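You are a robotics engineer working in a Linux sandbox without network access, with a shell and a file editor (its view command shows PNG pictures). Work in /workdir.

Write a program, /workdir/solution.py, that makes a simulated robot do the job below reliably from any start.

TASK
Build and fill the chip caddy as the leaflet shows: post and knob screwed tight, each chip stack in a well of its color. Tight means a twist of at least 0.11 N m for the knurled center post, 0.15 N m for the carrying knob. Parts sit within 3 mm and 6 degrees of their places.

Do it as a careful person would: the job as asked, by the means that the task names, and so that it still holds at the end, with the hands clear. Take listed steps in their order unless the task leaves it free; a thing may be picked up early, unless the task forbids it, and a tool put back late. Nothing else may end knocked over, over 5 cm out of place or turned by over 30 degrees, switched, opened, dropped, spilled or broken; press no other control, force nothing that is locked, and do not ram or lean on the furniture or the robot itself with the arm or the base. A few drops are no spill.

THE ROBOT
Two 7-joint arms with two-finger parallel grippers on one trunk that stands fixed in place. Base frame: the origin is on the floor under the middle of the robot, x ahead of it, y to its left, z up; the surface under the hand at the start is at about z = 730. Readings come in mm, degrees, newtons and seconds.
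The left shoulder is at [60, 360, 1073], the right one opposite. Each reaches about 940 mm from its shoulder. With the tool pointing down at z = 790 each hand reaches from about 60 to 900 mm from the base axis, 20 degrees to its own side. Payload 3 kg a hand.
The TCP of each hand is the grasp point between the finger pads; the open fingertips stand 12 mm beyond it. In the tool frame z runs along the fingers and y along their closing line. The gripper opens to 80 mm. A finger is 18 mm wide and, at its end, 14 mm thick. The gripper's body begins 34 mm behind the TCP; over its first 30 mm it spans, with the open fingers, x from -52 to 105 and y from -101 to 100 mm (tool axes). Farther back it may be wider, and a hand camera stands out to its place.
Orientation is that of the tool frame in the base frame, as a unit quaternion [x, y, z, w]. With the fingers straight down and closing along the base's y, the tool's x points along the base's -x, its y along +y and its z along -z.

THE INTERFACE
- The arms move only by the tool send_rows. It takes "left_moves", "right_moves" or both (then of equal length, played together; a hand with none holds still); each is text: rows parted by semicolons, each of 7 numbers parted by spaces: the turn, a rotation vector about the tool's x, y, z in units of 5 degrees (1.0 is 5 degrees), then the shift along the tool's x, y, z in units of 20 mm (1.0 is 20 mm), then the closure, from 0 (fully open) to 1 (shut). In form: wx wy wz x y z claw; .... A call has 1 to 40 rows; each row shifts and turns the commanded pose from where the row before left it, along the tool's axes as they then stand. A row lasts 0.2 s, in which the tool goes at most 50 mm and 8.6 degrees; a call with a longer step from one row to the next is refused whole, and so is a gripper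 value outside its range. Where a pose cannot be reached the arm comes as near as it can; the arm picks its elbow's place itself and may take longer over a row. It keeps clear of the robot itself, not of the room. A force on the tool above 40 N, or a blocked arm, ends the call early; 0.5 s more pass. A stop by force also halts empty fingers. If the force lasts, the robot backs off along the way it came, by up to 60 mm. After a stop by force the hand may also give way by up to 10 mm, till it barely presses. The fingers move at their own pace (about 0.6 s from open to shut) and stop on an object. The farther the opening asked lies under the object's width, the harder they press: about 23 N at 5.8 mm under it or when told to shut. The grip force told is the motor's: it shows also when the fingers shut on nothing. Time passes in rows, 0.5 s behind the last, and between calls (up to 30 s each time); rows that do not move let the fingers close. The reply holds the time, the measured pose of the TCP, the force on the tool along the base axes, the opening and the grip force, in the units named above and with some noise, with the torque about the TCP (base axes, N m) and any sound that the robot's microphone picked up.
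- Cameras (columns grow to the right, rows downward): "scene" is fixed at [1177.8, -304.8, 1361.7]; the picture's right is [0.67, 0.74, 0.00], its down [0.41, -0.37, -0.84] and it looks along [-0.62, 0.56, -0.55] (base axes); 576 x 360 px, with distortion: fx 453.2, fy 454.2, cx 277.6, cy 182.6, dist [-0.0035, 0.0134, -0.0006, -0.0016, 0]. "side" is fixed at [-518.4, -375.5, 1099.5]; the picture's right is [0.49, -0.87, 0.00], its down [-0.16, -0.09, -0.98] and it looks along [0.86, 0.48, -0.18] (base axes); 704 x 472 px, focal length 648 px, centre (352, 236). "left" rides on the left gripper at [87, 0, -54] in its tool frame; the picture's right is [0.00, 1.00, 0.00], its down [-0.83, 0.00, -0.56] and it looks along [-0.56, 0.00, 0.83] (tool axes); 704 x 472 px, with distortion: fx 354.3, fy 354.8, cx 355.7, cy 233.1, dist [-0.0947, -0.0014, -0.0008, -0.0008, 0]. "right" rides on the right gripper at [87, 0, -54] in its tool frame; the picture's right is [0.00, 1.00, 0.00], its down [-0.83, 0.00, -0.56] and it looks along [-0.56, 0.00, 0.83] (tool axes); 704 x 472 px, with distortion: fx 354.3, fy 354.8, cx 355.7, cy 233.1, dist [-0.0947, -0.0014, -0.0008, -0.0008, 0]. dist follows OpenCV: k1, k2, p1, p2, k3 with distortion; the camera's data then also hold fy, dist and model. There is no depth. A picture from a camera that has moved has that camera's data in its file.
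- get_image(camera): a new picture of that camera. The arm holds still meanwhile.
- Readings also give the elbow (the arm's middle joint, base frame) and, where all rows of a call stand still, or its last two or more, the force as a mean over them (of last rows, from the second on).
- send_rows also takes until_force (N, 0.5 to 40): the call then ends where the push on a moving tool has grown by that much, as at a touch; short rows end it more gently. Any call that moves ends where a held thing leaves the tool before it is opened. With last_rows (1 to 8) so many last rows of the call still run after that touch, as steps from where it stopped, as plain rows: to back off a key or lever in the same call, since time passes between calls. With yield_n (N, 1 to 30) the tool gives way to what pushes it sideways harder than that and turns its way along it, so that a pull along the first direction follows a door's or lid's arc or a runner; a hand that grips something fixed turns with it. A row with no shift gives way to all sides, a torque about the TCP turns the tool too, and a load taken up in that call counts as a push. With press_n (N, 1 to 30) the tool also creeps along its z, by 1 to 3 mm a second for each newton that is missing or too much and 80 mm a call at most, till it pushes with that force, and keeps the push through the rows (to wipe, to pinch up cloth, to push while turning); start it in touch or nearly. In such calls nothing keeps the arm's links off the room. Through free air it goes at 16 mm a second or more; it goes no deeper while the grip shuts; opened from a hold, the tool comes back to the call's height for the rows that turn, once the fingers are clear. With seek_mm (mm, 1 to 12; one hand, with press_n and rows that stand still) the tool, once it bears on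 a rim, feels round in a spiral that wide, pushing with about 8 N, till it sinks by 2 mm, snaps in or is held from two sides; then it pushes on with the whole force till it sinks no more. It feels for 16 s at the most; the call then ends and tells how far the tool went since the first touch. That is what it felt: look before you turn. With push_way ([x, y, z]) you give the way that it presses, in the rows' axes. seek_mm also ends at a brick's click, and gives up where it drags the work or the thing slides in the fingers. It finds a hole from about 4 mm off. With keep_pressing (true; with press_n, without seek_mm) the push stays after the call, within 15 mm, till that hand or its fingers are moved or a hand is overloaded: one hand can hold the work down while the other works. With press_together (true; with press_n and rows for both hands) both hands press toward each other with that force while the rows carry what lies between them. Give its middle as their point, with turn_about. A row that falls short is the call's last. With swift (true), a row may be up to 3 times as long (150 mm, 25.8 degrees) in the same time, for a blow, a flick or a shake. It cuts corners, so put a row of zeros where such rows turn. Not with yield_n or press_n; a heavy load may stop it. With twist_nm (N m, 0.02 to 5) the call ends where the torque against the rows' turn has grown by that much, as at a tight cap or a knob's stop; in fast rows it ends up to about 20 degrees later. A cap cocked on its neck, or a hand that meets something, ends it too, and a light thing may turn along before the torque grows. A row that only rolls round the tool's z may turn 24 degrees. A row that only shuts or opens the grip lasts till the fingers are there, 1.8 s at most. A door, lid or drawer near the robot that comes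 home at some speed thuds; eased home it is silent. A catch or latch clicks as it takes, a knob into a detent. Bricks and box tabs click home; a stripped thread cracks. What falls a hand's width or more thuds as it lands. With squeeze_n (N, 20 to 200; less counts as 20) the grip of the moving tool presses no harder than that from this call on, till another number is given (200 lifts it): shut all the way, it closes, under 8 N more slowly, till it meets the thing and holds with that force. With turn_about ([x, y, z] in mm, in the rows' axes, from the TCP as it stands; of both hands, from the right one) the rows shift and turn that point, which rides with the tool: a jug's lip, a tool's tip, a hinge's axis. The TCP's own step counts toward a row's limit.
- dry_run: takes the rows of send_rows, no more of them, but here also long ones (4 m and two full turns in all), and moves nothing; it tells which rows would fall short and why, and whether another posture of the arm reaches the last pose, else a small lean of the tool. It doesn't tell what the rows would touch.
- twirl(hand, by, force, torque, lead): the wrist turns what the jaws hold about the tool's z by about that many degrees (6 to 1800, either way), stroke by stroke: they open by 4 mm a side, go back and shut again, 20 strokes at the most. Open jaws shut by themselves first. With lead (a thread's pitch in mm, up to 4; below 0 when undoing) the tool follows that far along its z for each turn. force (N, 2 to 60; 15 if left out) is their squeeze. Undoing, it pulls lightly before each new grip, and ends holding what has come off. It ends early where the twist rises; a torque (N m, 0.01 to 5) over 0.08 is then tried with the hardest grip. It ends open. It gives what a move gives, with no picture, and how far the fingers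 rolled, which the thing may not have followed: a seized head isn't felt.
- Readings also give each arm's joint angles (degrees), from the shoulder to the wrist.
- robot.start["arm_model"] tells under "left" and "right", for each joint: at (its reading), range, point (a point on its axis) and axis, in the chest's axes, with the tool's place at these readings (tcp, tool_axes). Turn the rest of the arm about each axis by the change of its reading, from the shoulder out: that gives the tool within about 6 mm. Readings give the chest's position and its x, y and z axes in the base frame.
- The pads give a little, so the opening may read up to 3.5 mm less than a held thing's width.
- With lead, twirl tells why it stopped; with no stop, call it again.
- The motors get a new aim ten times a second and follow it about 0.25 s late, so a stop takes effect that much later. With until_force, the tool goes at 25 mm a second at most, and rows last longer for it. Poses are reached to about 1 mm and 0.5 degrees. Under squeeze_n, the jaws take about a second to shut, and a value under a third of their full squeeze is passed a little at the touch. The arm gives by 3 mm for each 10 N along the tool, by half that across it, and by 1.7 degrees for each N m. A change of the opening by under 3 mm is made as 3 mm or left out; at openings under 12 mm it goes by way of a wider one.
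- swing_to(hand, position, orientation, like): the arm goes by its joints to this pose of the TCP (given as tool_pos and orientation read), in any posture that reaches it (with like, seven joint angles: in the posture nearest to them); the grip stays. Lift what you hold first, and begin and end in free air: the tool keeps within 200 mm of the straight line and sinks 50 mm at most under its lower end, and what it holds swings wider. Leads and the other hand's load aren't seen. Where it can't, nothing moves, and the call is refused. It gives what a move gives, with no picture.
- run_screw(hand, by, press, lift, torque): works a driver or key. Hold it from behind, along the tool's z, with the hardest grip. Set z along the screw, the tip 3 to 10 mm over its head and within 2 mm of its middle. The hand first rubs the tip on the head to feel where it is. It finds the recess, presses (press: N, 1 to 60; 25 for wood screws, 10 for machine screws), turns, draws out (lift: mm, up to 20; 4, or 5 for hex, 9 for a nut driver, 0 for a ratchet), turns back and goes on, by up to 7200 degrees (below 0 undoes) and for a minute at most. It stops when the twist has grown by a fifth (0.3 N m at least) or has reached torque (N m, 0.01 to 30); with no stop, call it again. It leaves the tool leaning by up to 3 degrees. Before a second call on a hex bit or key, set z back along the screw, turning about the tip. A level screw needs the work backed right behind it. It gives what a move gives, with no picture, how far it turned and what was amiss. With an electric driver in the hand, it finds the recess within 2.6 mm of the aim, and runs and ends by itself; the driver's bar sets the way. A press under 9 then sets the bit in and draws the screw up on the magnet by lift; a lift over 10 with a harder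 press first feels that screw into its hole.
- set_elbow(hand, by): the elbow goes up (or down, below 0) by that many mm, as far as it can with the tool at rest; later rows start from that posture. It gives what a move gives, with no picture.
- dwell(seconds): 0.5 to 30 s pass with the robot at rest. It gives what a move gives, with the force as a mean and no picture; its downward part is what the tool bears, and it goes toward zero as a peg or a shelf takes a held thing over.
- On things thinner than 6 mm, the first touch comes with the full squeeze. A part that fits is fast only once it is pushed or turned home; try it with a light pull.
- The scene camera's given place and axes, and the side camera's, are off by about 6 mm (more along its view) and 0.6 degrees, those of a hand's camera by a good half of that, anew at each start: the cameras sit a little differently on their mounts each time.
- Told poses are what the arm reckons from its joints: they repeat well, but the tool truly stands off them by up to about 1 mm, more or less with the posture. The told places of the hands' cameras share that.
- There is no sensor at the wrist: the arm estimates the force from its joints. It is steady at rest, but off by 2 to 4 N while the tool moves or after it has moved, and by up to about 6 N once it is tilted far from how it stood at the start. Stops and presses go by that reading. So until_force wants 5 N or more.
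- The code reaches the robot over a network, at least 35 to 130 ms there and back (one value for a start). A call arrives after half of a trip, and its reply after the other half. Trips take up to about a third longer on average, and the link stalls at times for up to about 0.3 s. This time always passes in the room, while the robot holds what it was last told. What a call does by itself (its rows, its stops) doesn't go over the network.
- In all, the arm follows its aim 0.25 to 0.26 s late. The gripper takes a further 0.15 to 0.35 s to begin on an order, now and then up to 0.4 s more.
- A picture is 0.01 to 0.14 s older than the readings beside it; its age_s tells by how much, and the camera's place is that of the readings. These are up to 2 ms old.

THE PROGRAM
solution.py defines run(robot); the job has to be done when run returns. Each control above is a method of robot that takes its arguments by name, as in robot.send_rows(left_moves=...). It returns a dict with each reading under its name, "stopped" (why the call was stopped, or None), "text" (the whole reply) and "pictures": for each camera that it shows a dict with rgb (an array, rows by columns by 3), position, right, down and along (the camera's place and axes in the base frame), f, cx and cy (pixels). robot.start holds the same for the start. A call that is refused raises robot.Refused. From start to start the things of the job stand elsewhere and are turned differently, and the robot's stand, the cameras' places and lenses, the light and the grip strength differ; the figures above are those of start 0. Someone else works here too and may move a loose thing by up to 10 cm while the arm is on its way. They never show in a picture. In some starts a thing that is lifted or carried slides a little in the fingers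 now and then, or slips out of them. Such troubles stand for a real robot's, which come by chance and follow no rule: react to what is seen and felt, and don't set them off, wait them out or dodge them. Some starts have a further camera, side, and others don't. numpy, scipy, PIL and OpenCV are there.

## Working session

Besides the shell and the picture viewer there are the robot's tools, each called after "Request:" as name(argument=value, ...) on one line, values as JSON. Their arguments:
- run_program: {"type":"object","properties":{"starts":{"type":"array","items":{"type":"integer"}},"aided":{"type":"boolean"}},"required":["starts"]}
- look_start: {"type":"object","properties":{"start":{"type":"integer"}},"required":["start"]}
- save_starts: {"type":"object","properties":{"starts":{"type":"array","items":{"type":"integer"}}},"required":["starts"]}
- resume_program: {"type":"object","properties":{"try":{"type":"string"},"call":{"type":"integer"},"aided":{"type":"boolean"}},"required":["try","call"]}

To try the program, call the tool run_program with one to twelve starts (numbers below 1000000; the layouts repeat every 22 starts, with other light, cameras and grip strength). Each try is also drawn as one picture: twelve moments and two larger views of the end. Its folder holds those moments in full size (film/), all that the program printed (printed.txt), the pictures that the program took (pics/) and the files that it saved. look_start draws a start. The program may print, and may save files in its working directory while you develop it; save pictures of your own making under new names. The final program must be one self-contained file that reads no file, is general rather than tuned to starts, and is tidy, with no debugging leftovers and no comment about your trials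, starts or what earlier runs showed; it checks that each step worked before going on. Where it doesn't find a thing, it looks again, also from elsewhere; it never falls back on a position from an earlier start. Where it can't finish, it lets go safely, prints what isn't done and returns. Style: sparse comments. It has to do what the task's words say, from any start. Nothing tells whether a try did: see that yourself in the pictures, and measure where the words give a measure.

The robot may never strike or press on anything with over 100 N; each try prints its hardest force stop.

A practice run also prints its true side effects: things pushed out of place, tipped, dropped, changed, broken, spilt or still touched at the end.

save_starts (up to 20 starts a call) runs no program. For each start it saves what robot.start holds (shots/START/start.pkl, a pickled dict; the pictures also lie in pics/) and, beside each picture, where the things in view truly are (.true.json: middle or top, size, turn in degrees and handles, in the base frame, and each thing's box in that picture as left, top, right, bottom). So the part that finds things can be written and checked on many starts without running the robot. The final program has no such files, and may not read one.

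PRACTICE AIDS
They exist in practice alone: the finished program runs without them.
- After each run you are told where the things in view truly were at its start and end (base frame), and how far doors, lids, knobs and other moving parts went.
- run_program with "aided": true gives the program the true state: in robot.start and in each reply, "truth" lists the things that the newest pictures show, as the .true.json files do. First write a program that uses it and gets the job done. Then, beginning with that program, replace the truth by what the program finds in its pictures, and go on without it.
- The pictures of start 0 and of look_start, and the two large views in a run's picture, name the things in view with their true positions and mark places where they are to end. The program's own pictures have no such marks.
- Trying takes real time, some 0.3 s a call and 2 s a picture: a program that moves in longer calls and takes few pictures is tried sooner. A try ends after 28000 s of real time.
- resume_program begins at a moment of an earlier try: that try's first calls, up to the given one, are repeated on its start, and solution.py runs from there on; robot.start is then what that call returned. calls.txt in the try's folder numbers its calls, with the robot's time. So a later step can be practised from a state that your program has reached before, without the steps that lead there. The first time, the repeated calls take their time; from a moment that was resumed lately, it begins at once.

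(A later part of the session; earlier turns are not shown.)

```bash
cd /workdir; wc -l src/*.py dev/*.py; cat src/00_head.py src/10_shapes.py
```

```text
   108 src/00_head.py
   173 src/10_shapes.py
    97 src/20_view.py
   100 src/25_fit.py
    66 src/30_linkage.py
   129 src/40_arm.py
   195 src/50_find.py
   100 src/55_relief.py
    51 src/60_plan.py
   228 src/65_moves.py
   435 src/70_job.py
     4 dev/build.py
    88 dev/devtools.py
  1702 dev/lib.py
    60 dev/load.py
    15 dev/look.py
    38 dev/m1.py
    61 dev/m2.py
    51 dev/m2lib.py
    20 dev/m3.py
    39 dev/meas.py
    16 dev/mont.py
    17 dev/t_base.py
     9 dev/t_c.py
     6 dev/t_cls.py
    31 dev/t_col.py
    17 dev/t_dbg.py
    29 dev/t_find.py
    11 dev/t_ik.py
     6 dev/t_list.py
    10 dev/t_one.py
    16 dev/t_pad.py
    29 dev/t_plan.py
     6 dev/t_show.py
    28 dev/t_sweep.py
    22 dev/t_why.py
    94 dev/x0.py
  4107 total
"""Builds and fills the chip caddy: post, pillars, guide plate, decks, chip stacks, knob.

Lengths are in mm and angles in degrees; poses are 4x4 matrices in the robot's base frame.
"""
import itertools
from collections import namedtuple
from functools import cached_property, lru_cache

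import cv2
import numpy as np
from scipy.ndimage import gaussian_filter
from scipy.optimize import linear_sum_assignment
from scipy.spatial import cKDTree
from scipy.spatial.transform import Rotation

X, Y, UP = np.eye(3)
TABLE = np.array([[200.0, -300.0], [1040.0, 560.0]])  # corners of the area that is searched
TABLE_HEIGHT = 730.0


class Trouble(Exception):
    """A step did not work out as planned."""


class Refusal(Trouble):
    """The robot refused a call."""


# ---------------------------------------------------------------- geometry

def unit(v):
    v = np.asarray(v, float)
    return v / np.maximum(np.linalg.norm(v, axis=-1, keepdims=True), 1e-12)


def rotation(vector):
    return Rotation.from_rotvec(vector, degrees=True).as_matrix()


def rotation_vector(R):
    return Rotation.from_matrix(R).as_rotvec(degrees=True)


def turn(axis, angle):
    return rotation(np.multiply.outer(angle, axis))


def pose(R=np.eye(3), p=(0, 0, 0)):
    R, p = np.asarray(R, float), np.asarray(p, float)
    T = np.zeros(np.broadcast_shapes(R.shape[:-2], p.shape[:-1]) + (4, 4))
    T[..., :3, :3], T[..., :3, 3], T[..., 3, 3] = R, p, 1
    return T


def inverse(T):
    R = np.swapaxes(T[..., :3, :3], -1, -2)
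    return pose(R, -(R @ T[..., :3, 3:])[..., 0])


def carry(T, points):
    return points @ np.swapaxes(T[..., :3, :3], -1, -2) + T[..., None, :3, 3]


def moved(T, shift):
    return pose(T[..., :3, :3], T[..., :3, 3] + shift)


def apart(A, B):
    """The distance and the angle between two poses."""
    return np.array([np.linalg.norm(A[:3, 3] - B[:3, 3]), np.linalg.norm(rotation_vector(A[:3, :3].T @ B[:3, :3]))])


def angle(a, b):
    return np.degrees(np.arccos(np.clip(np.sum(unit(a) * unit(b), -1), -1, 1)))


def angle_about(axis, a, b):
    return np.degrees(np.arctan2(np.cross(a, b) @ axis, np.sum(a * b, -1) - (a @ axis) * (b @ axis)))


def along(z, x=None):
    """A rotation with the given z axis and its x axis near the given direction."""
    z = unit(z)
    if x is None:
        x = np.where(np.abs(z[..., 2:]) > 0.8, X, UP)
    y = unit(np.cross(z, x))
    return np.stack([np.cross(y, z), y, np.broadcast_to(z, y.shape)], -1)


def between(A, B, share):
    swing = rotation_vector(A[:3, :3].T @ B[:3, :3])
    return pose(A[:3, :3] @ turn(swing, share), A[:3, 3] + np.multiply.outer(share, B[:3, 3] - A[:3, 3]))


def grid(*axes):
    return np.stack(np.meshgrid(*axes, indexing="ij"), -1).reshape(-1, len(axes)).astype(float)


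def span(low, high, step):
    return np.linspace(low, high, int(np.ceil(abs(high - low) / step)) + 1)


def circle(count, phase=0.0):
    a = np.radians(phase + np.arange(count) * 360 / count)
    return np.stack([np.cos(a), np.sin(a), 0 * a], -1)


DOWN = np.diag([-1.0, 1.0, -1.0])
# ---------------------------------------------------------------- shapes of the parts

def rod(radius, low, high, at=(0, 0)):
    return [at[0], at[1], low, high, radius, 0]


def block(half_x, half_y, low, high, at=(0, 0)):
    return [at[0], at[1], low, high, half_x, half_y]


def crossings(solids, origin, rays):
    """Where rays enter and leave the side walls, and the end planes, of upright rods and blocks."""
    x, y, low, high, half_x, half_y = solids.T
    dx, dy, dz = np.where(np.abs(rays) < 1e-9, 1e-9, rays).T[..., None]
    x, y = x - origin[0], y - origin[1]
    a, b = dx * dx + dy * dy, x * dx + y * dy
    root = np.sqrt(np.maximum(b * b - a * (x * x + y * y - half_x * half_x), 0))
    enter, leave = (b - root) / a, (b + root) / a
    if half_y.any():
        wide, deep = half_x / np.abs(dx), half_y / np.abs(dy)
        enter = np.where(half_y > 0, np.maximum(x / dx - wide, y / dy - deep), enter)
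        leave = np.where(half_y > 0, np.minimum(x / dx + wide, y / dy + deep), leave)
    bottom, top = (low - origin[2]) / dz, (high - origin[2]) / dz
    return enter, leave, np.minimum(bottom, top), np.maximum(bottom, top)


def rims(solid, step):
    """Points on the sharp edges of a solid, with the edges' directions."""
    x, y, low, high, half_x, half_y = solid
    if not half_y:
        ring = circle(int(np.clip(6.3 * half_x / step, 16, 120)))
        return [np.c_[ring * half_x + (x, y, z), np.cross(UP, ring)] for z in (low, high)]
    half, lines = np.array([half_x, half_y, (high - low) / 2]), []
    for k, way in enumerate(np.eye(3)):
        points = grid(*[span(1.5 - h, h - 1.5, step) if i == k else (-h, h) for i, h in enumerate(half)])
        lines.append(np.c_[points + (x, y, (low + high) / 2), np.tile(way, (len(points), 1))])
    return lines


def filling(solid, step):
    """Points all through a solid, its faces included."""
    x, y, low, high, half_x, half_y = solid
    if half_y:
        flat = grid(span(-half_x, half_x, step), span(-half_y, half_y, step), [0])
    else:
        flat = np.concatenate([r * circle(int(6.3 * r / step) + 1) for r in span(0, half_x, step)])
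    return np.concatenate([flat + (x, y, z) for z in span(low, high, step)])


class Shape:
    """A union of upright rods and blocks, less some holes; z is the part's own axis."""

    def __init__(self, solids, holes=(), step=3.0):
        self.solids, self.holes, self.step = np.array(solids, float), np.array(holes, float), step
        self.edges = np.concatenate([edge for solid in (*solids, *holes) for edge in rims(solid, step)])
        self.low, self.high = self.solids[:, 2].min(), self.solids[:, 3].max()
        self.middle = UP * (self.low + self.high) / 2
        self.reversal = pose(turn(X, 180), 2 * self.middle)
        self.radius = np.hypot(*self.edges[:, :2].T).max()
        self.size = np.linalg.norm(self.edges[:, :3] - self.middle, axis=1).max()

    @cached_property
    def body(self):
        """Points close together on and near the surface."""
        points = np.concatenate([filling(solid, 1.4) for solid in self.solids])
        return points[self.distance(points).min(1) > -1]

    def distance(self, points):
        """How far each point lies outside each solid; below zero within it."""
        x, y, low, high, half_x, half_y = self.solids.T
        x, y, z = np.abs(points[..., :1] - x), np.abs(points[..., 1:2] - y), points[..., 2:]
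        aside = np.where(half_y > 0, np.maximum(x - half_x, y - half_y), np.hypot(x, y) - half_x)
        return np.maximum(aside, np.maximum(low - z, z - high))

    def hit(self, origin, rays):
        """How far along each ray the shape is met."""
        enter, leave, first, last = crossings(self.solids, origin, rays)
        enter = np.maximum(enter, first)
        reach = np.where((enter < np.minimum(leave, last)) & (enter > 0), enter, np.inf).min(1)
        if len(self.holes):
            enter, leave, first, last = crossings(self.holes, origin, rays)
            reach[((enter < first) & (last < leave) & (reach[:, None] > first - 1e-6)).any(1)] = np.inf
        return reach

    def outline(self, eye):
        """Points of the silhouette as seen from the eye, and the directions that lead out of it."""
        edges = [self.edges]
        for x, y, low, high, radius, _ in self.solids[self.solids[:, 5] == 0]:
            toward = np.arctan2(eye[1] - y, eye[0] - x)
            aside = np.arccos(radius / max(np.hypot(eye[0] - x, eye[1] - y), radius))
            for a in (toward - aside, toward + aside):
                limb = grid([x + radius * np.cos(a)], [y + radius * np.sin(a)],
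                            span(low + 0.7, high - 0.7, self.step * 0.7))
                edges.append(np.c_[limb, np.tile(UP, (len(limb), 1))])
        points, tangents = np.hsplit(np.concatenate(edges), 2)
        across = unit(np.cross(points - eye, tangents))
        ahead, behind = (np.isfinite(self.hit(eye, points - eye + side * across)) for side in (0.2, -0.2))
        return points[ahead != behind], np.where(behind[:, None], across, -across)[ahead != behind]


WELLS = list(zip(["white", "red", "green", "blue"] * 2, 78 * circle(8)))
SOCKETS = 95 * circle(4, 22.5)
POCKETS = 29.7 * circle(2, 90)
MAT, BASE_HEIGHT, WELL_DEPTH, POCKET_DEPTH, PEG, PILLAR_BODY = 9.0, 20.0, 8.4, 8.4, 8.0, 35.0

BASE = Shape([rod(108, -BASE_HEIGHT, 0), rod(3.7, 0, 13)],
             [rod(20.4, -WELL_DEPTH, 0, at) for _, at in WELLS], step=4)
PLATE = Shape([rod(107.5, 0, 5), rod(11, 5, 24)],
              [rod(20.7, 0, 5, at) for _, at in WELLS] + [rod(4.5, 0, 5, at) for at in SOCKETS]
              + [block(30.5, 10.2, 0, 5, at) for at in POCKETS], step=5)
POST = Shape([rod(11.7, 0, 34.5), rod(3.8, 34.5, 69)], step=2)
PILLAR = Shape([rod(3.75, 0, PEG), rod(6.75, PEG, PEG + PILLAR_BODY), rod(3.75, PEG + PILLAR_BODY, 51)], step=1.6)
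KNOB = Shape([rod(10.7, 0, 13), rod(7.5, 13, 41), rod(14, 42.5, 46), rod(18.7, 46, 61), rod(13, 61, 64)], step=2)
STACK = Shape([rod(19.5, 0, 83)])
DECK = Shape([block(29, 9, 0, 89)])

# Sections of a finger along the tool's z: z, half width, inner and outer face from the half opening.
FINGER = [(12, 9, 0, 14), (-5, 9, 0, 14), (-23, 11, 8, 25), (-36, 14, 4, 30)]


class Part:
    """A part of the caddy, where it was last seen; its seat is its pose on the base, once it is there."""

    def __init__(self, name, place, seat=None):
        self.name, self.place, self.seat = name, place, seat
        self.shape, self.materials = KINDS[name][:2]
        self.quality = 0.0

    @property
    def centre(self):
        return carry(self.place, self.shape.middle[None])[0]

    @property
    def tilt(self):
        return angle(self.place[:3, 2], UP)

    @property
    def lowest(self):
        return carry(self.place, self.shape.edges[:, :3])[:, 2].min()

    @property
    def body(self):
        return carry(self.place, self.shape.body)

    @property
    def reversible(self):
        return self.shape in (PILLAR, STACK, DECK)

    def put_upright(self):
        """Names the lower end of a part whose ends are alike its foot."""
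        if self.reversible and self.tilt > 140:
            self.place = self.place @ self.shape.reversal

    def offset(self, place):
        """How far the part's middle is from where it would be at this place, and by what angle it is turned."""
        own, other = self.place[:3, :3], place[:3, :3]
        swing = angle(own[:, 2], other[:, 2])
        if self.shape in (DECK, PLATE):
            swing = max(swing, 90 - abs(90 - angle(own[:, 0], other[:, 0])))
        return np.array([np.linalg.norm(self.centre - carry(place, self.shape.middle[None])[0]), swing])

    def distance(self, points):
        return self.shape.distance(carry(inverse(self.place), points)).min(-1)

    def overlaps(self, other):
        return np.mean(other.distance(self.body[::23]) < -1.5) > 0.08


# Shape, the material of each of its solids, and how many there are.
KINDS = {"base": (BASE, ["wood", "brass"], 1), "plate": (PLATE, ["black"] * 2, 1),
         **{f"{colour} stack": (STACK, [colour], 2) for colour in ("red", "green", "blue", "white")},
         "deck": (DECK, ["purple"], 2), "knob": (KNOB, ["brass"] * 2 + ["wood"] * 3, 1),
         "post": (POST, ["brass"] * 2, 1), "pillar": (PILLAR, ["brass"] * 3, 4)}
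```

```bash
cd /workdir; cat src/70_job.py
```

```text
# ---------------------------------------------------------------- the job

def seats_of(name, height, places=((0, 0, 0),)):
    return [(name, pose(p=at + height * UP)) for at in places]


def wells_of(*colours):
    return [(f"{colour} stack", pose(p=at - WELL_DEPTH * UP)) for colour, at in WELLS if colour in colours]


# The steps of the leaflet: the parts of each, with their poses on the base.
STEPS = [seats_of("post", 0), seats_of("pillar", -PEG, SOCKETS), seats_of("plate", PILLAR_BODY),
         seats_of("deck", -POCKET_DEPTH, POCKETS), wells_of("red", "white"), wells_of("blue", "green"),
         seats_of("knob", 59)]

# How far above its seat a part first meets the caddy, and below what height it has gone in.
ENTRIES = {POST: (13, 9), PILLAR: (8, 3.5), PLATE: (34, 3.5), DECK: (48.4, 3.5), STACK: (48.4, 3.5), KNOB: (10, 7)}

# The twist for each screwed part, well above what counts as tight, and the height at which it is held for that.
SCREWS = {POST: (0.2, 27), KNOB: (0.26, 53.5)}

PARKS = {"left": (330, 360, 1290), "right": (380, -450, 1100)}
HOVER = 70


class Job:
    def __init__(self, robot):
        readings = dict(robot.start)
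        self.left, self.right = self.arms = [Arm(robot, side, readings) for side in ("left", "right")]
        self.parts, self.tight = [], []
        self.terrain = self.ground = None
        self.setbacks = self.surveys = 0

    @property
    def base(self):
        return self.parts[0]

    @property
    def planner(self):
        return Planner(self.terrain, self.parts, self.arms, self.setbacks)

    def vacancies(self, step):
        return [Part(name, self.base.place @ seat, seat) for name, seat in step
                if not any(part.seat is seat for part in self.parts)]

    def slack(self, step):
        """The parts of this step that are on their threads but not yet tight."""
        return [part for part in self.parts for _, seat in step
                if part.seat is seat and part.shape in SCREWS and part not in self.tight]

    # ------------------------------------------------------------ getting about

    def clear_path(self, arm, room, stops):
        """Whether the arm stays clear of everything while its joints go straight from stop to stop."""
        points = np.concatenate([HAND[::2], finger_points(round(arm.opening))[::3]])
        if arm.load:
            points = np.concatenate([points, carry(inverse(arm.grasp), arm.load.shape.edges[::3, :3])])
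        for start, end in zip(stops, stops[1:]):
            tools, links = arm.linkage.forward(np.linspace(start, end, int(np.abs(end - start).max() / 1.5) + 2))
            path = tools[:, :3, 3]
            stray = np.linalg.norm(np.cross(path - path[0], unit(path[-1] - path[0] + 0.01)), axis=1).max()
            if (room.gap(carry(tools, points), 16).min() < 22 or room.gap(links, 44).min() < 62
                    or stray > 160 or path[:, 2].min() < min(path[[0, -1], 2]) - 35):
                return False
        return True

    def travel(self, arm, goal, joints=None):
        """Brings the hand to a pose in free air: straight up, over everything, and straight down."""
        room = self.terrain and Room(self.terrain, [part for part in self.parts if part is not arm.load])
        if joints is None:
            (joints,), (cost,) = arm.postures(goal[None], room)
            if not np.isfinite(cost):
                raise Trouble(f"the {arm.side} hand cannot reach that pose")
        if not room:
            if not arm.swing(goal, joints):
                raise Trouble(f"there is no clear way for the {arm.side} hand")
            return

        middle = pose(DOWN, (480, 0.55 * arm.linkage.shoulder[1], self.ground + 330))
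        heights = self.ground + np.array([125, 150, 180, 220, 270, 330])
        for via, z in itertools.product(([], [middle]), heights):
            start, end = (moved(tool, max(z - tool[2, 3], 0) * UP) for tool in (arm.pose, goal))
            stops = [arm.postures(start[None], room, arm.joints, 2), *[arm.postures(tool[None]) for tool in via],
                     arm.postures(end[None], room, joints, 2)]
            stops = [found[0] for found, cost in stops if np.isfinite(cost[0])]
            if len(stops) == len(via) + 2 and self.clear_path(arm, room, stops):
                if start[2, 3] > arm.pose[2, 3] + 2:
                    arm.go(start)
                if all(arm.swing(tool, stop) for tool, stop in zip(via + [end], stops[1:])):
                    return arm.go(goal, step=20) if end[2, 3] > goal[2, 3] + 1 else None
        raise Trouble(f"there is no clear way for the {arm.side} hand")

    def park(self, arm):
        goal = pose(DOWN, PARKS[arm.side])
        if apart(arm.pose, goal)[0] > 10:
            self.travel(arm, goal)

    def make_room_for(self, arm):
        self.park(self.right if arm is self.left else self.left)

    # ------------------------------------------------------------ looking

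    def pictures(self, arm, stations):
        """Pictures from those of the stations (eye, target, heading) that the arm can get to."""
        views = []
        for station in stations:
            try:
                self.travel(arm, arm.aimed(*station))
            except Trouble:
                continue
            views.append(arm.picture())
        return views

    def glances(self, arm, point, count):
        """Pictures of a point from above, from sides as far apart as the arm allows."""
        outward = unit((point - arm.linkage.shoulder) * (1, 1, 0))
        turns = turn(UP, np.arange(0.0, 360, 30)) @ DOWN
        R = np.concatenate([turn(np.cross(outward, UP), lean) @ turns for lean in (0, 25)])
        tools = pose(R, point - 125 * R[:, :, 2])
        room = Room(self.terrain, self.parts)
        joints, cost = arm.postures(tools, room)
        cost[room.gap(carry(tools, np.concatenate([HAND, finger_points(80)])), 16) < 15] = np.inf
        eyes, views = (tools @ arm.camera)[:, :3, 3], []
        while len(views) < count and np.isfinite(cost.min()):
            k = cost.argmin()
            self.travel(arm, tools[k], joints[k])
            views.append(arm.picture())
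            cost += 4 * ramp(np.linalg.norm(eyes - eyes[k], axis=1), 140, 0)
        return views

    def survey(self):
        """Looks over the whole table and brings the places of all parts up to date."""
        left, right = self.arms
        shift = np.array([(0, 0, 0), (25, -30, -25), (-20, -15, -10)][self.surveys % 3])
        self.surveys += 1
        rows = ((310, (330, 200, 70)), (480, (-20, 100, 220, 340)), (640, (330, 210, 90)))
        self.make_room_for(left)
        left.open_to(80)
        views = self.pictures(left, [(shift + (x, y, 1140), (x + 110, y, 740), X) for x, ys in rows for y in ys]
                              + [(shift + (880, y, 1130), (820, y, 740), -X) for y in (130, 240, 350)])
        self.find_caddy(views)
        centre = self.base.place[:3, 3]
        views += self.pictures(left, [(centre + eye, centre, heading) for eye, heading in (
            ((0, 20, 280), -Y), ((0, 0, 280), X), ((-150, 0, 230), X), ((-40, -150, 230), Y + 0.3 * X))])
        self.calibrate(left, views)

        self.make_room_for(right)
        right.open_to(80)
        more = self.pictures(right, [(centre + eye, centre, heading) for eye, heading in (
            ((-80, -80, 260), X), ((-150, -60, 230), X), ((-40, -170, 230), Y + 0.3 * X))]
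            + [(shift + (x, -130, 1080), (x + 110, -50, 740), X) for x in (500, 660)]
            + [(shift + (870, y, 1080), (810, y + 60, 740), -X) for y in (-130, -20)])
        self.calibrate(right, more)
        self.take_stock(views + more)
        self.terrain = Terrain(views + more, self.ground, self.parts)

    def find_caddy(self, views):
        """Finds the base, wherever it stands now."""
        if self.parts and self.track_caddy(views, 4):
            return
        level = self.base.place[2, 3] if self.parts else TABLE_HEIGHT + MAT + BASE_HEIGHT
        self.parts = self.parts or [Part("base", None, np.eye(4))]
        guide = self.guide
        rough = spot_base(views, level) if guide is self.base else spot_plate(views, level + PILLAR_BODY)
        if guide.place is not None and guide.place[:3, 0] @ rough[:3, 0] < 0:
            rough = rough @ pose(turn(UP, 180))
        place, _ = fit(guide.shape, rough, views, [10, 10, 3, 0.01, 0.01, 5], reaches=(8, 5, 3))
        self.set_caddy(place @ inverse(guide.seat))
        if self.ground and not self.track_caddy(views, 3):
            raise Trouble("the base was not found")

    def calibrate(self, arm, views):
        """Learns from the base's outline how a camera sits on its hand, and from its wells the camera's white."""
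        if arm.white is None:
            doubt = 5 if arm is self.left else 1
            place, quality = fit(BASE, self.base.place, views, [doubt, doubt, doubt / 2, 0.01, 0.01, doubt / 3],
                                 reaches=(6, 4, 3, 2, 1.2, 1, 1), arm=arm)
            if quality < 0.4:
                arm.mount = np.eye(4)
                raise Trouble("the base was not found")
            arm.white = white_of(views, place)
            for view in views:
                view.mask_fingers()
            if arm is self.left:
                self.base.place, self.ground = place, place[2, 3] - BASE_HEIGHT - MAT

    @property
    def guide(self):
        """The part that shows best where the caddy stands."""
        return next((part for part in self.parts if part.shape is PLATE and part.seat is not None), self.base)

    def set_caddy(self, place):
        change = self.base.place is not None and place @ inverse(self.base.place)
        for part in self.parts:
            if part.seat is not None:
                part.place = place if part is self.base else change @ part.place

    def track_caddy(self, views, doubt):
        """Follows small shifts of the caddy; tells whether it was seen."""
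        guide = self.guide
        others = [part for part in self.parts if part is not guide and part is not self.base]
        reaches = [r for r in (12, 9, 6, 4, 2.5) if r <= 1.5 * doubt] + [1.5, 1, 1]
        place, guide.quality = fit(guide.shape, guide.place, views, [doubt, doubt, 0.5, 0.01, 0.01, doubt / 1.5],
                                   others, reaches)
        if guide.quality > 0.4:
            self.set_caddy(place @ inverse(guide.place) @ self.base.place)
        return guide.quality > 0.4

    def is_there(self, part, views, doubt):
        """Fits the part anew, if the views show it near its place."""
        before = part.place
        refine(part, views, self.parts, self.ground, doubt)
        if part.quality > 0.42 and part.quality * colouring(part, views, self.parts) > 0.2:
            return True
        part.place = before
        return False

    def is_seated(self, seat, views):
        """Whether the views show a part of the right kind in this seat."""
        home = self.base.place @ seat.seat
        others = [part for part in self.parts if part.seat is not seat.seat and not part.overlaps(seat)]
        raised = 4 * (seat.shape in SCREWS and seat not in self.tight)
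        seat.place, seat.quality = fit(seat.shape, moved(home, raised * UP), views, [1.5, 1.5, 3, 1.5, 1.5, 1.5],
                                       others, (4, 2.5, 1.5, 1, 1))
        off = seat.centre - carry(home, seat.shape.middle[None])[0]
        return (seat.quality > 0.42 and seat.quality * colouring(seat, views, others) > 0.2 and seat.offset(home)[1] < 5
                and np.hypot(*off[:2]) < 2.6 and off[2] < ENTRIES[seat.shape][1])

    def take_stock(self, views):
        """Keeps the parts that are still where they were, and looks for the others."""
        for part in self.parts[1:]:
            if part.seat is None:
                there = self.is_there(part, views, 3)
            else:
                there = self.guide is not self.base and part.shape in (POST, PILLAR) or self.is_seated(part, views)
            if not there:
                self.parts.remove(part)
        for step in STEPS:
            self.parts += [seat for seat in self.vacancies(step) if self.missing(seat.name) and self.is_seated(seat, views)]
            if self.vacancies(step):
                break
        if self.missing("plate"):
            plate = Part("plate", spot_plate(views, self.ground + MAT))
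            if self.is_there(plate, views, 4):
                self.parts.append(plate)
        for least in (0.56, 0.5, 0.45):
            names = [name for name in KINDS if self.missing(name) and name != "plate"]
            if names:
                finder = Finder(views, TABLE, self.ground, self.parts, names)
                for name in names:
                    finder.find(name, self.missing(name), least)
        for part in self.parts:
            if part.seat is None:
                refine(part, views, self.parts, self.ground, 1.5)

    def missing(self, name):
        return KINDS[name][2] - sum(part.name == name for part in self.parts)

    def check_surroundings(self, view):
        """Makes sure that the loose parts which the view shows well have not been moved."""
        for part in self.parts:
            if (part.seat is None and part is not view.arm.load and np.linalg.norm(part.centre - view.eye) < 320
                    and sightings(part, [view], self.parts)[0] > 0.7 and colouring(part, [view], self.parts) < 0.15):
                raise Trouble(f"the {part.name} is no longer where it was")

    def track_load(self, view):
        """Finds how the held part sits between the fingers."""
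        arm, part = view.arm, view.arm.load
        others = [other for other in self.parts if other is not part]
        start, axes = view.tool @ inverse(arm.grasp), view.tool[:3, :3]
        place, part.quality = fit(part.shape, start, [view], [2, 0.5, 2, 0.7, 2, 1.5], others, (2.5, 1.5, 1, 0.7), axes)
        if part.quality < 0.6:
            for slide, swing in itertools.product((0, 6, 13), (0, -12, 12)):
                trial = moved(view.tool @ pose(turn(Y, swing)) @ inverse(arm.grasp), -slide * UP)
                found = fit(part.shape, trial, [view], [5, 0.5, 5, 0.7, 10, 2], others, (6, 4, 2.5, 1.5, 1, 0.7), axes)
                if found[1] > part.quality + 0.08:
                    place, part.quality = found
        if part.quality > 0.35:
            arm.grasp, part.place = inverse(place) @ view.tool, place

    # ------------------------------------------------------------ handling

    def reach_for(self, arm, part, tool, joints, width):
        """Puts the open fingers around a part; tells the tool's pose there, or None if the part has shifted."""
        self.make_room_for(arm)
        self.travel(arm, moved(tool, HOVER * UP), joints)
        arm.open_to(80)
        view, before = arm.picture(), part.place
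        if not self.is_there(part, [view], 2.5) and not self.is_there(part, self.glances(arm, part.centre, 3), 5):
            raise Trouble(f"the {part.name} is no longer where it was")
        self.check_surroundings(view)
        if np.any(part.offset(before) > (5, 7)):
            return None
        tool = part.place @ inverse(before) @ tool
        if np.any(apart(arm.pose, view.tool) > 3):
            self.travel(arm, moved(tool, HOVER * UP), joints)
        arm.claw = 1 - (width + GAPE) / 80
        arm.go(moved(tool, HOVER * UP))
        arm.open_to(width + GAPE)
        if not arm.feel(moved(tool, -UP), 3.5):
            raise Trouble(f"the hand met something on its way to the {part.name}")
        return tool

    def take(self, transfer):
        """Picks up the part; tells whether it did."""
        arm, part = transfer.arm, transfer.part
        tool = self.reach_for(arm, part, transfer.pick, transfer.pick_joints, transfer.width)
        if tool is None:
            return False
        arm.open_to(0)
        if abs(arm.opening - transfer.width) > 4:
            arm.open_to(transfer.width + GAPE)
            raise Trouble(f"the fingers did not get hold of the {part.name}")
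        arm.load, arm.grasp = part, transfer.grasp @ inverse(tool) @ arm.pose
        arm.go(moved(arm.pose, 35 * UP), step=10)
        self.track_load(arm.picture())
        return True

    def tool_for(self, arm, target):
        """The tool's pose, near its present one, that has the held part at the target."""
        now, goal = arm.pose @ inverse(arm.grasp), target.place
        spin = angle_about(goal[:3, 2], goal[:3, 0], now[:3, 0])
        return goal @ pose(turn(UP, 180 * round(spin / 180) if target.shape in (DECK, PLATE) else spin)) @ arm.grasp

    def put(self, arm, target, tool=None, joints=None):
        """Puts the held part in a seat or on a free spot, or, if it now sits too badly for that, on another spot."""
        part = arm.load
        for _ in range(4):
            if tool is None:
                target, tool, joints = self.planner.placing(arm, [target] if target else [])
            entry, inside = ENTRIES[part.shape] if target.seat is not None else (0, 3)
            self.travel(arm, moved(tool, (entry + 20) * UP), joints)
            view, planned = arm.picture(), tool
            self.track_load(view)
            if target.seat is not None:
                if not self.track_caddy([view], 1.5) and not self.track_caddy([view], 8):
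                    raise Trouble("the caddy is no longer where it was")
                target.place = self.base.place @ target.seat
            self.check_surroundings(view)
            tool = self.tool_for(arm, target)
            if np.any(apart(tool, planned) > (7, 5)):
                tool = None
            elif self.lower(arm, tool, entry, inside, target.seat is not None):
                break
        else:
            raise Trouble(f"the {part.name} did not go into its place")
        arm.open_to(arm.opening + RELEASE)
        arm.go(moved(arm.pose, HOVER * UP), step=15)
        arm.open_to(80)
        self.confirm(arm, part, target)

    def lower(self, arm, tool, entry, inside, searching):
        """Lowers the held part till it bears; on a rim, tries a little to each side. Tells whether it went in."""
        arm.go(moved(tool, (entry + 4) * UP), within=0.9)
        for offset in np.concatenate([np.zeros((1, 3)), 0.8 * circle(6), 1.6 * circle(8, 15)])[:15 if searching else 1]:
            if offset.any():
                arm.go(moved(tool, offset + (arm.pose[2, 3] - tool[2, 3] + 2) * UP), within=0.9)
            if arm.feel(moved(tool, offset - 4 * UP), 4 + inside, gently=60):
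                return True
        arm.go(moved(arm.pose, (tool[2, 3] + entry + 20 - arm.pose[2, 3]) * UP), step=10)
        return False

    def confirm(self, arm, part, target):
        """Makes sure that a part that was let go is where it should be."""
        part.seat = target.seat
        for look in (lambda: [arm.picture()], lambda: self.glances(arm, part.centre, 3)):
            views = look()
            if target.seat is None:
                if self.is_there(part, views, 4):
                    return
            elif self.track_caddy(views, 2) and self.is_seated(part, views):
                return
        raise Trouble(f"the {part.name} did not stay where it was put")

    def tighten(self, part):
        raise NotImplementedError

    # ------------------------------------------------------------ the steps

    def advance(self, step):
        """Makes one move toward finishing a step."""
        seats = self.vacancies(step)
        if not seats:
            return self.tighten(self.slack(step)[0])
        parts = [part for part in self.parts if part.seat is None and any(part.name == seat.name for seat in seats)]
        if not parts:
            raise Trouble(f"the {seats[0].name} was not found")
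        transfer = self.planner.next_move(parts, seats)
        if self.take(transfer):
            self.put(transfer.arm, transfer.target, transfer.put, transfer.put_joints)

    def withdraw(self, arm):
        """Puts down what the hand holds, lets go, and lifts the hand clear."""
        if arm.load:
            try:
                self.put(arm, None)
            except Trouble:
                pass
        if arm.load:
            arm.feel(moved(arm.pose, (self.ground - arm.pose[2, 3]) * UP), 0)
        if arm.pose[2, 3] < (self.ground or 0) + 200:
            arm.open_to(min(arm.opening + RELEASE, 80))
            arm.move(moved(arm.pose, min(self.ground + 200 - arm.pose[2, 3], 90) * UP), 15)
        arm.open_to(80)

    def unfinished(self):
        return [step for step in STEPS if not self.parts or self.vacancies(step) or self.slack(step)]

    def build(self):
        """Works through the steps; after a setback it looks over the table anew."""
        informed, moves = self.terrain is not None, 0
        while self.setbacks < 12 and moves < 70:
            try:
                if not informed:
                    self.survey()
                    informed = True
                if not self.unfinished():
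                    return
                moves += 1
                self.advance(self.unfinished()[0])
            except Trouble as trouble:
                print(f"Setback: {trouble}.")
                informed = False
                self.setbacks += 1
                for arm in self.arms:
                    self.withdraw(arm)


def run(robot):
    job = Job(robot)
    job.build()
    for arm in job.arms:
        job.park(arm)
    for step in job.unfinished():
        print("Not done:", ", ".join(name for name, _ in step))
```

```bash
cd /workdir; cat src/65_moves.py src/60_plan.py
```

```text
# ---------------------------------------------------------------- planning

PAD, PAD_MIDDLE = 8.5, 3.5  # half the size of a finger's pad, and its place along the tool
GAPE, RELEASE = 10, 6  # how much wider than a part the fingers are before they take it, and after they let go

# For each shape: the heights at which the pads may hold it, how far past its axis they may reach instead of all the
# way, the height of its balance point, and a cost per mm from there.
GRIPS = {STACK: ((42, 54, 64, 70, 76), (8,), 41.5, 0.03), DECK: ((45, 58, 68, 75, 80), (7.5,), 44.5, 0.015),
         PILLAR: ((25, 30, 34, 37), (6,), 25.5, 0), POST: ((18, 23, 26, 29, 33.8), (10, 8), 20, 0),
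         KNOB: ((51, 53.5), (9,), 35, 0), PLATE: ((16.5,), (), 3, 0)}


# Ways to hold a part: the tool's poses in its frame, the widths held, their costs, and the step of turns about its axis.
Grasps = namedtuple("Grasps", "poses widths costs step")


@lru_cache
def grasps_of(shape, fine):
    heights, bites, balance, weight = GRIPS[shape]
    flat = shape is DECK
    leans = (10, 20, 30, 38, 45, 51, 55, 58, 61, 70, 80, 90, 100, 115, 135) if fine else (15, 30, 45, 58, 90)
    leans = [0] if shape is PLATE else [0, *leans, *np.negative(leans)]
    sides = (0, 90) if flat else range(0, 180, 15) if shape is PLATE else (0,)
    poses, widths, costs = [], [], []
    for side, lean, height in itertools.product(sides, leans, heights):
        sine, cosine = np.abs([np.sin(np.radians(lean)), np.cos(np.radians(lean))])
        solid = next(solid for solid in shape.solids if solid[2] < height < solid[3])
        axis = np.outer(np.arange(solid[2], solid[3], 0.25), UP)
        deepest = PAD * (sine + cosine)
        for bite in [deepest] + [bite for bite in bites if bite < deepest - 1 and abs(lean) > 35]:
            pads = pose(turn(Y, lean) @ DOWN, ((deepest - bite) * np.sign(lean), 0, height))
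            touching = 0.25 * np.sum(np.abs(carry(inverse(pads), axis)).max(1) < PAD)
            if touching > 8:
                poses.append(pose(turn(UP, side)) @ pads @ pose(p=-PAD_MIDDLE * UP))
                widths.append(2 * solid[5 if flat and side == 0 else 4])
                costs.append(4 * ramp(touching, 16, 8) ** 2 + 3 * ramp(bite, 11, 6) ** 2 * (bite < deepest) + (flat and side == 0)
                             + weight * abs(height - balance) * (0.2 + sine))
    return Grasps(np.array(poses), np.array(widths), np.array(costs), 7.5 if fine else 15)


class Access:
    """For each grasp of a part at a place, the best tool pose and posture of each arm, and their cost."""

    def __init__(self, part, room, arms, picking, grasps, whim=None):
        self.part, self.grasps = part, grasps
        poses, widths, _, step = grasps
        frame, spins = part.place, np.arange(0.0, 360, 180 if part.shape in (DECK, PLATE) else step)
        if len(spins) > 2 and part.tilt > 2:
            frame = pose(along(frame[:3, 2], UP), frame[:3, 3])
        frames = frame @ pose(turn(UP, spins))
        if picking and part.reversible:
            frames = np.concatenate([frames, frames @ part.shape.reversal])
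        tools = frames[None] @ poses[:, None]
        tilt = angle(tools[..., :3, 2], -UP)
        roll = np.abs(angle(tools[..., :3, 1], UP) - 90)
        cost = np.where((tilt < 62) & (roll < 24), (0.5 if picking else 1) * (tilt / 45) ** 2 + roll / 8, np.inf)
        if whim:
            cost += whim(cost.shape)
        own = np.zeros(room.terrain.SIZE, np.float32)
        if picking:
            room.terrain.stamp(own, part.body)
        for width in np.unique(widths):
            chosen = np.argwhere(np.isfinite(cost) & (widths == width)[:, None])
            for some in np.array_split(chosen, len(chosen) // 300 + 1):
                cost[tuple(some.T)] += room.crowding(tools[tuple(some.T)], width + (GAPE if picking else RELEASE), own)

        # Poses that differ by only a few mm share one look at the arm's posture.
        chosen = np.isfinite(cost)
        keys = np.c_[tools[chosen][:, :3, :2].reshape(-1, 6) * 50, tools[chosen][:, :3, 3] / 12].round()
        _, first, alike = np.unique(keys, axis=0, return_index=True, return_inverse=True)
        self.ways = {}
        for arm in arms:
            joints, total = np.zeros(cost.shape + (7,)), cost.copy()
            found, strain = arm.postures(tools[chosen][first], room, step=10)
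            joints[chosen] = found[alike]
            total[chosen] += strain[alike] + 0.35 * (arm.side == "right")
            best = np.arange(len(cost)), total.argmin(1)
            self.ways[arm] = total[best], tools[best], joints[best]
        self.cost = min(way[0].min() for way in self.ways.values())


class Transfer:
    """The best way to take a part from one place and put it at another with one arm."""

    def __init__(self, source, target):
        self.part, self.target, self.cost = source.part, target.part, np.inf
        poses, widths, costs, _ = source.grasps
        for arm, (picking, picks, pick_joints) in source.ways.items():
            putting, puts, put_joints = target.ways[arm]
            total = picking + putting + costs
            k = total.argmin()
            if total[k] < self.cost:
                self.cost, self.arm, self.width, self.grasp = total[k], arm, widths[k], poses[k]
                self.pick, self.pick_joints, self.put, self.put_joints = picks[k], pick_joints[k], puts[k], put_joints[k]


def cheapest(transfers):
    return min(transfers, key=lambda transfer: transfer.cost, default=None)


class Planner:
    """Chooses the next move: a part to its seat, or to a spot where it is easier to take, or out of the way."""

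    EASY, DETOUR, HARD = 7.0, 3.0, 17.0

    def __init__(self, terrain, parts, arms, setbacks):
        self.terrain, self.parts, self.arms = terrain, parts, arms
        self.room = lru_cache(4)(lambda *gone: Room(terrain, [part for part in parts if part not in gone]))
        random = np.random.default_rng(setbacks)
        self.whim = (lambda shape: random.random(shape) * min(setbacks, 4)) if setbacks else None

    def source(self, part, fine, *gone):
        return Access(part, self.room(part, *gone), self.arms, True, grasps_of(part.shape, fine), self.whim)

    def target(self, seat, fine, *gone):
        return Access(seat, self.room(*gone), self.arms, False, grasps_of(seat.shape, fine), self.whim)

    def spots(self, part, count, spared=None):
        """Points of bare ground within easy reach, with as much space around them as there is."""
        terrain = self.terrain
        points = grid(*(np.arange(*ends, 12.0) for ends in TABLE.T), [0])
        points[:, 2] = terrain.level[terrain.cells(points)]
        tall = cv2.distanceTransform((terrain.fixed < terrain.level + 40).astype(np.uint8), cv2.DIST_L2, 5)
        space = tall[terrain.cells(points)] * terrain.CELL - 30
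        for other in self.parts:
            if other is not part:
                radius = np.hypot(*(other.body - other.centre)[:, :2].T).max() + (90 if other is spared else 0)
                space = np.minimum(space, np.hypot(*(points - other.centre)[:, :2].T) - radius)
        reach = np.min([np.hypot(*(points - arm.linkage.shoulder)[:, :2].T) + 60 * (arm.side == "right")
                        for arm in self.arms], 0)
        bare = terrain.room[terrain.cells(points)] - part.shape.radius
        merit = np.minimum(space, 100) + np.minimum(bare, 35) - np.abs(reach - 520) / 8
        merit[(bare < 8) | (space < part.shape.radius + 25)] = -np.inf
        while count and np.isfinite(merit.max()):
            spot = points[merit.argmax()]
            merit[np.linalg.norm(points - spot, axis=1) < 70] = -np.inf
            count -= 1
            yield spot

    def rests(self, part, lying, count, spared=None):
        """The part as it would stand, or lie, at a few free spots."""
        headings = range(0, 180 if part.reversible else 360, 45) if lying or part.shape is DECK else (0,)
        for spot, heading in itertools.product(self.spots(part, count, spared), headings):
            rest = Part(part.name, pose(turn(UP, heading) @ turn(X, 90 * lying)))
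            rest.place = moved(rest.place, spot - (*rest.centre[:2], rest.lowest))
            yield rest

    def placing(self, arm, targets):
        """For the part as the arm holds it: the first of the targets that it can go to, the tool's pose and joints."""
        part = arm.load
        held = Grasps(arm.grasp[None], np.array([arm.opening]), np.zeros(1), 7.5)
        rests = (rest for lying in (False, True) for rest in self.rests(part, lying, 5))
        for target in itertools.chain(targets, rests):
            (cost,), (tool,), (joints,) = Access(target, self.room(part), [arm], False, held).ways[arm]
            if np.isfinite(cost):
                return target, tool, joints
        raise Trouble(f"there is no place to put the {part.name}")

    def aside(self, source, fine, spared=None):
        """The cheapest transfer of a part to any free spot."""
        part = source.part
        for lying in (False, True):
            best = cheapest(Transfer(source, self.target(rest, fine, part))
                            for rest in self.rests(part, lying, 2 if lying else 4, spared))
            if best and np.isfinite(best.cost):
                return best
        return None

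    def detour(self, source, targets, fine):
        """The first half of the cheapest way to a seat by way of a free spot, and the cost of both halves."""
        part, best, least = source.part, None, np.inf
        for lying in (False, True)[:1 + fine]:
            for rest in self.rests(part, lying, 2 if lying else 3):
                first = Transfer(source, self.target(rest, fine, part))
                if first.cost + self.DETOUR < least:
                    again = self.source(rest, fine, part)
                    cost = first.cost + min(Transfer(again, target).cost for target in targets) + self.DETOUR
                    cost += 2 * (rest.shape is PILLAR and not lying)
                    if cost < least:
                        best, least = first, cost
            if least < self.HARD:
                break
        return best, least

    def clearing(self, part, depth=2):
        """A transfer that takes one of the part's neighbours out of the hand's way."""
        near = sorted((other for other in self.parts if other is not part and other.shape.size < 100
                       and other.seat is None and np.linalg.norm(other.centre - part.centre) < 190),
                      key=lambda other: -np.linalg.norm(other.centre - part.centre))
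        limit = self.source(part, True, *near).cost + 3
        for other in near if np.isfinite(limit) else ():
            rest = [gone for gone in near if gone is not other]
            if self.source(part, True, *rest).cost < limit:
                near = rest
        if not np.isfinite(limit):
            return None
        for fine in (False, True):
            best = cheapest(filter(None, (self.aside(self.source(other, fine), fine, part) for other in near)))
            if best:
                return best
        return cheapest(filter(None, (self.clearing(other, depth - 1) for other in near if depth)))

    def next_move(self, parts, seats):
        """The next transfer toward filling the seats with the parts."""
        best, least = None, np.inf
        for fine in (False, True):
            sources = [self.source(part, fine) for part in parts]
            targets = [self.target(seat, fine) for seat in seats]
            table = [[Transfer(source, target) if source.part.name == target.part.name else None
                      for target in targets] for source in sources]
            pairs = linear_sum_assignment([[min(t.cost, 20) if t else 99 for t in row] for row in table])
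            direct = cheapest(filter(None, (table[i][j] for i, j in zip(*pairs))))
            if direct.cost < least:
                best, least = direct, direct.cost
            if least < self.EASY:
                break
            for source in sorted(sources, key=lambda source: source.cost)[:1]:
                if source.cost + self.DETOUR + 2 < least:
                    first, cost = self.detour(source, [t for t in targets if t.part.name == source.part.name], fine)
                    if cost < least:
                        best, least = first, cost
            if least < 2 * self.EASY and best is not direct:
                break
        if least > self.HARD:
            best = cheapest(filter(None, map(self.clearing, parts))) or best
        if best is None:
            raise Trouble(f"there is no way to bring the {parts[0].name} to its place")
        return best
# ---------------------------------------------------------------- room for the hand

def shell(low, high, step):
    """Points on the faces of a box."""
    points = grid(*[span(a, b, step) for a, b in zip(low, high)])
    return points[((points == low) | (points == high)).any(1)]


# The gripper's body, the box on its back, the camera's bracket and the camera, in the tool frame.
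HAND = np.concatenate([shell((-32, -101, -100), (32, 101, -34), 10), shell((-52, -18, -78), (-32, 18, -40), 9),
                       shell((32, -16, -78), (84, 16, -56), 9),
                       carry(pose(turn(Y, -34), (86, 0, -60)), shell((-13, -17, -13), (13, 17, 13), 8))])
HAND = np.concatenate([HAND[(HAND[:, 2] > -80) | (np.abs(HAND[:, 0]) == 32)], grid(span(-32, 32, 4), [0], [-34])])


@lru_cache
def finger_points(opening):
    sections = np.array(FINGER[::-1], float)
    points = []
    for z in span(*sections[[0, -1], 0], 4):
        half, inner, outer = (np.interp(z, sections[:, 0], column) for column in sections.T[1:])
        ring = grid(span(-half, half, 4.5), span(inner, outer, 4.7) + opening / 2, [z])
        points.append(ring[(np.abs(ring[:, 0]) == half) | np.isin(ring[:, 1], ring[[0, -1], 1]) | (z == FINGER[0][0])])
    return np.concatenate([np.concatenate(points) * (1, side, 1) for side in (1, -1)])


class Room:
    """The terrain with parts on it. Hands and parts come and go straight up and down."""

    def __init__(self, terrain, parts):
        self.terrain = terrain
        heights = terrain.fixed.copy()
        for part in parts:
            terrain.stamp(heights, part.body)
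        self.widened = {margin: cv2.dilate(heights, disc(margin / terrain.CELL)) for margin in (2, 6, 10, 16)}
        self.widened[44] = cv2.dilate(heights, np.ones((45, 45)))

    def gap(self, points, margin):
        """How far the lowest of each set of points is above what lies within the margin of them."""
        return np.min(points[..., 2] - self.widened[margin][self.terrain.cells(points)], -1)

    def crowding(self, tools, opening, own):
        """The cost of how little room the hand has at each pose, beside a part of the given heights."""
        terrain, fingers = self.terrain, finger_points(opening)
        points = carry(tools.astype(np.float32), np.concatenate([fingers, HAND]).astype(np.float32))
        cells, z = np.ravel_multi_index(terrain.cells(points), terrain.SIZE), points[..., 2]
        finger, hand = ({margin: np.min(z[:, which] - self.widened[margin].take(cells[:, which]), 1) for margin in margins}
                        for which, margins in ((np.s_[:len(fingers)], (2, 6, 10)), (np.s_[len(fingers):], (6, 10, 16))))
        cost = (2 * (finger[6] < 0) + 0.6 * (finger[10] < 0) + 1.5 * (hand[10] < 8) + 0.4 * (hand[16] < 14)
                + 4 * np.max(terrain.litter.take(cells) * (z < terrain.level.take(cells) + 13), 1))
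        return np.where((finger[2] < 0) | (hand[6] < 4) | (np.min(z - own.take(cells), 1) < 1.5), np.inf, cost)
```

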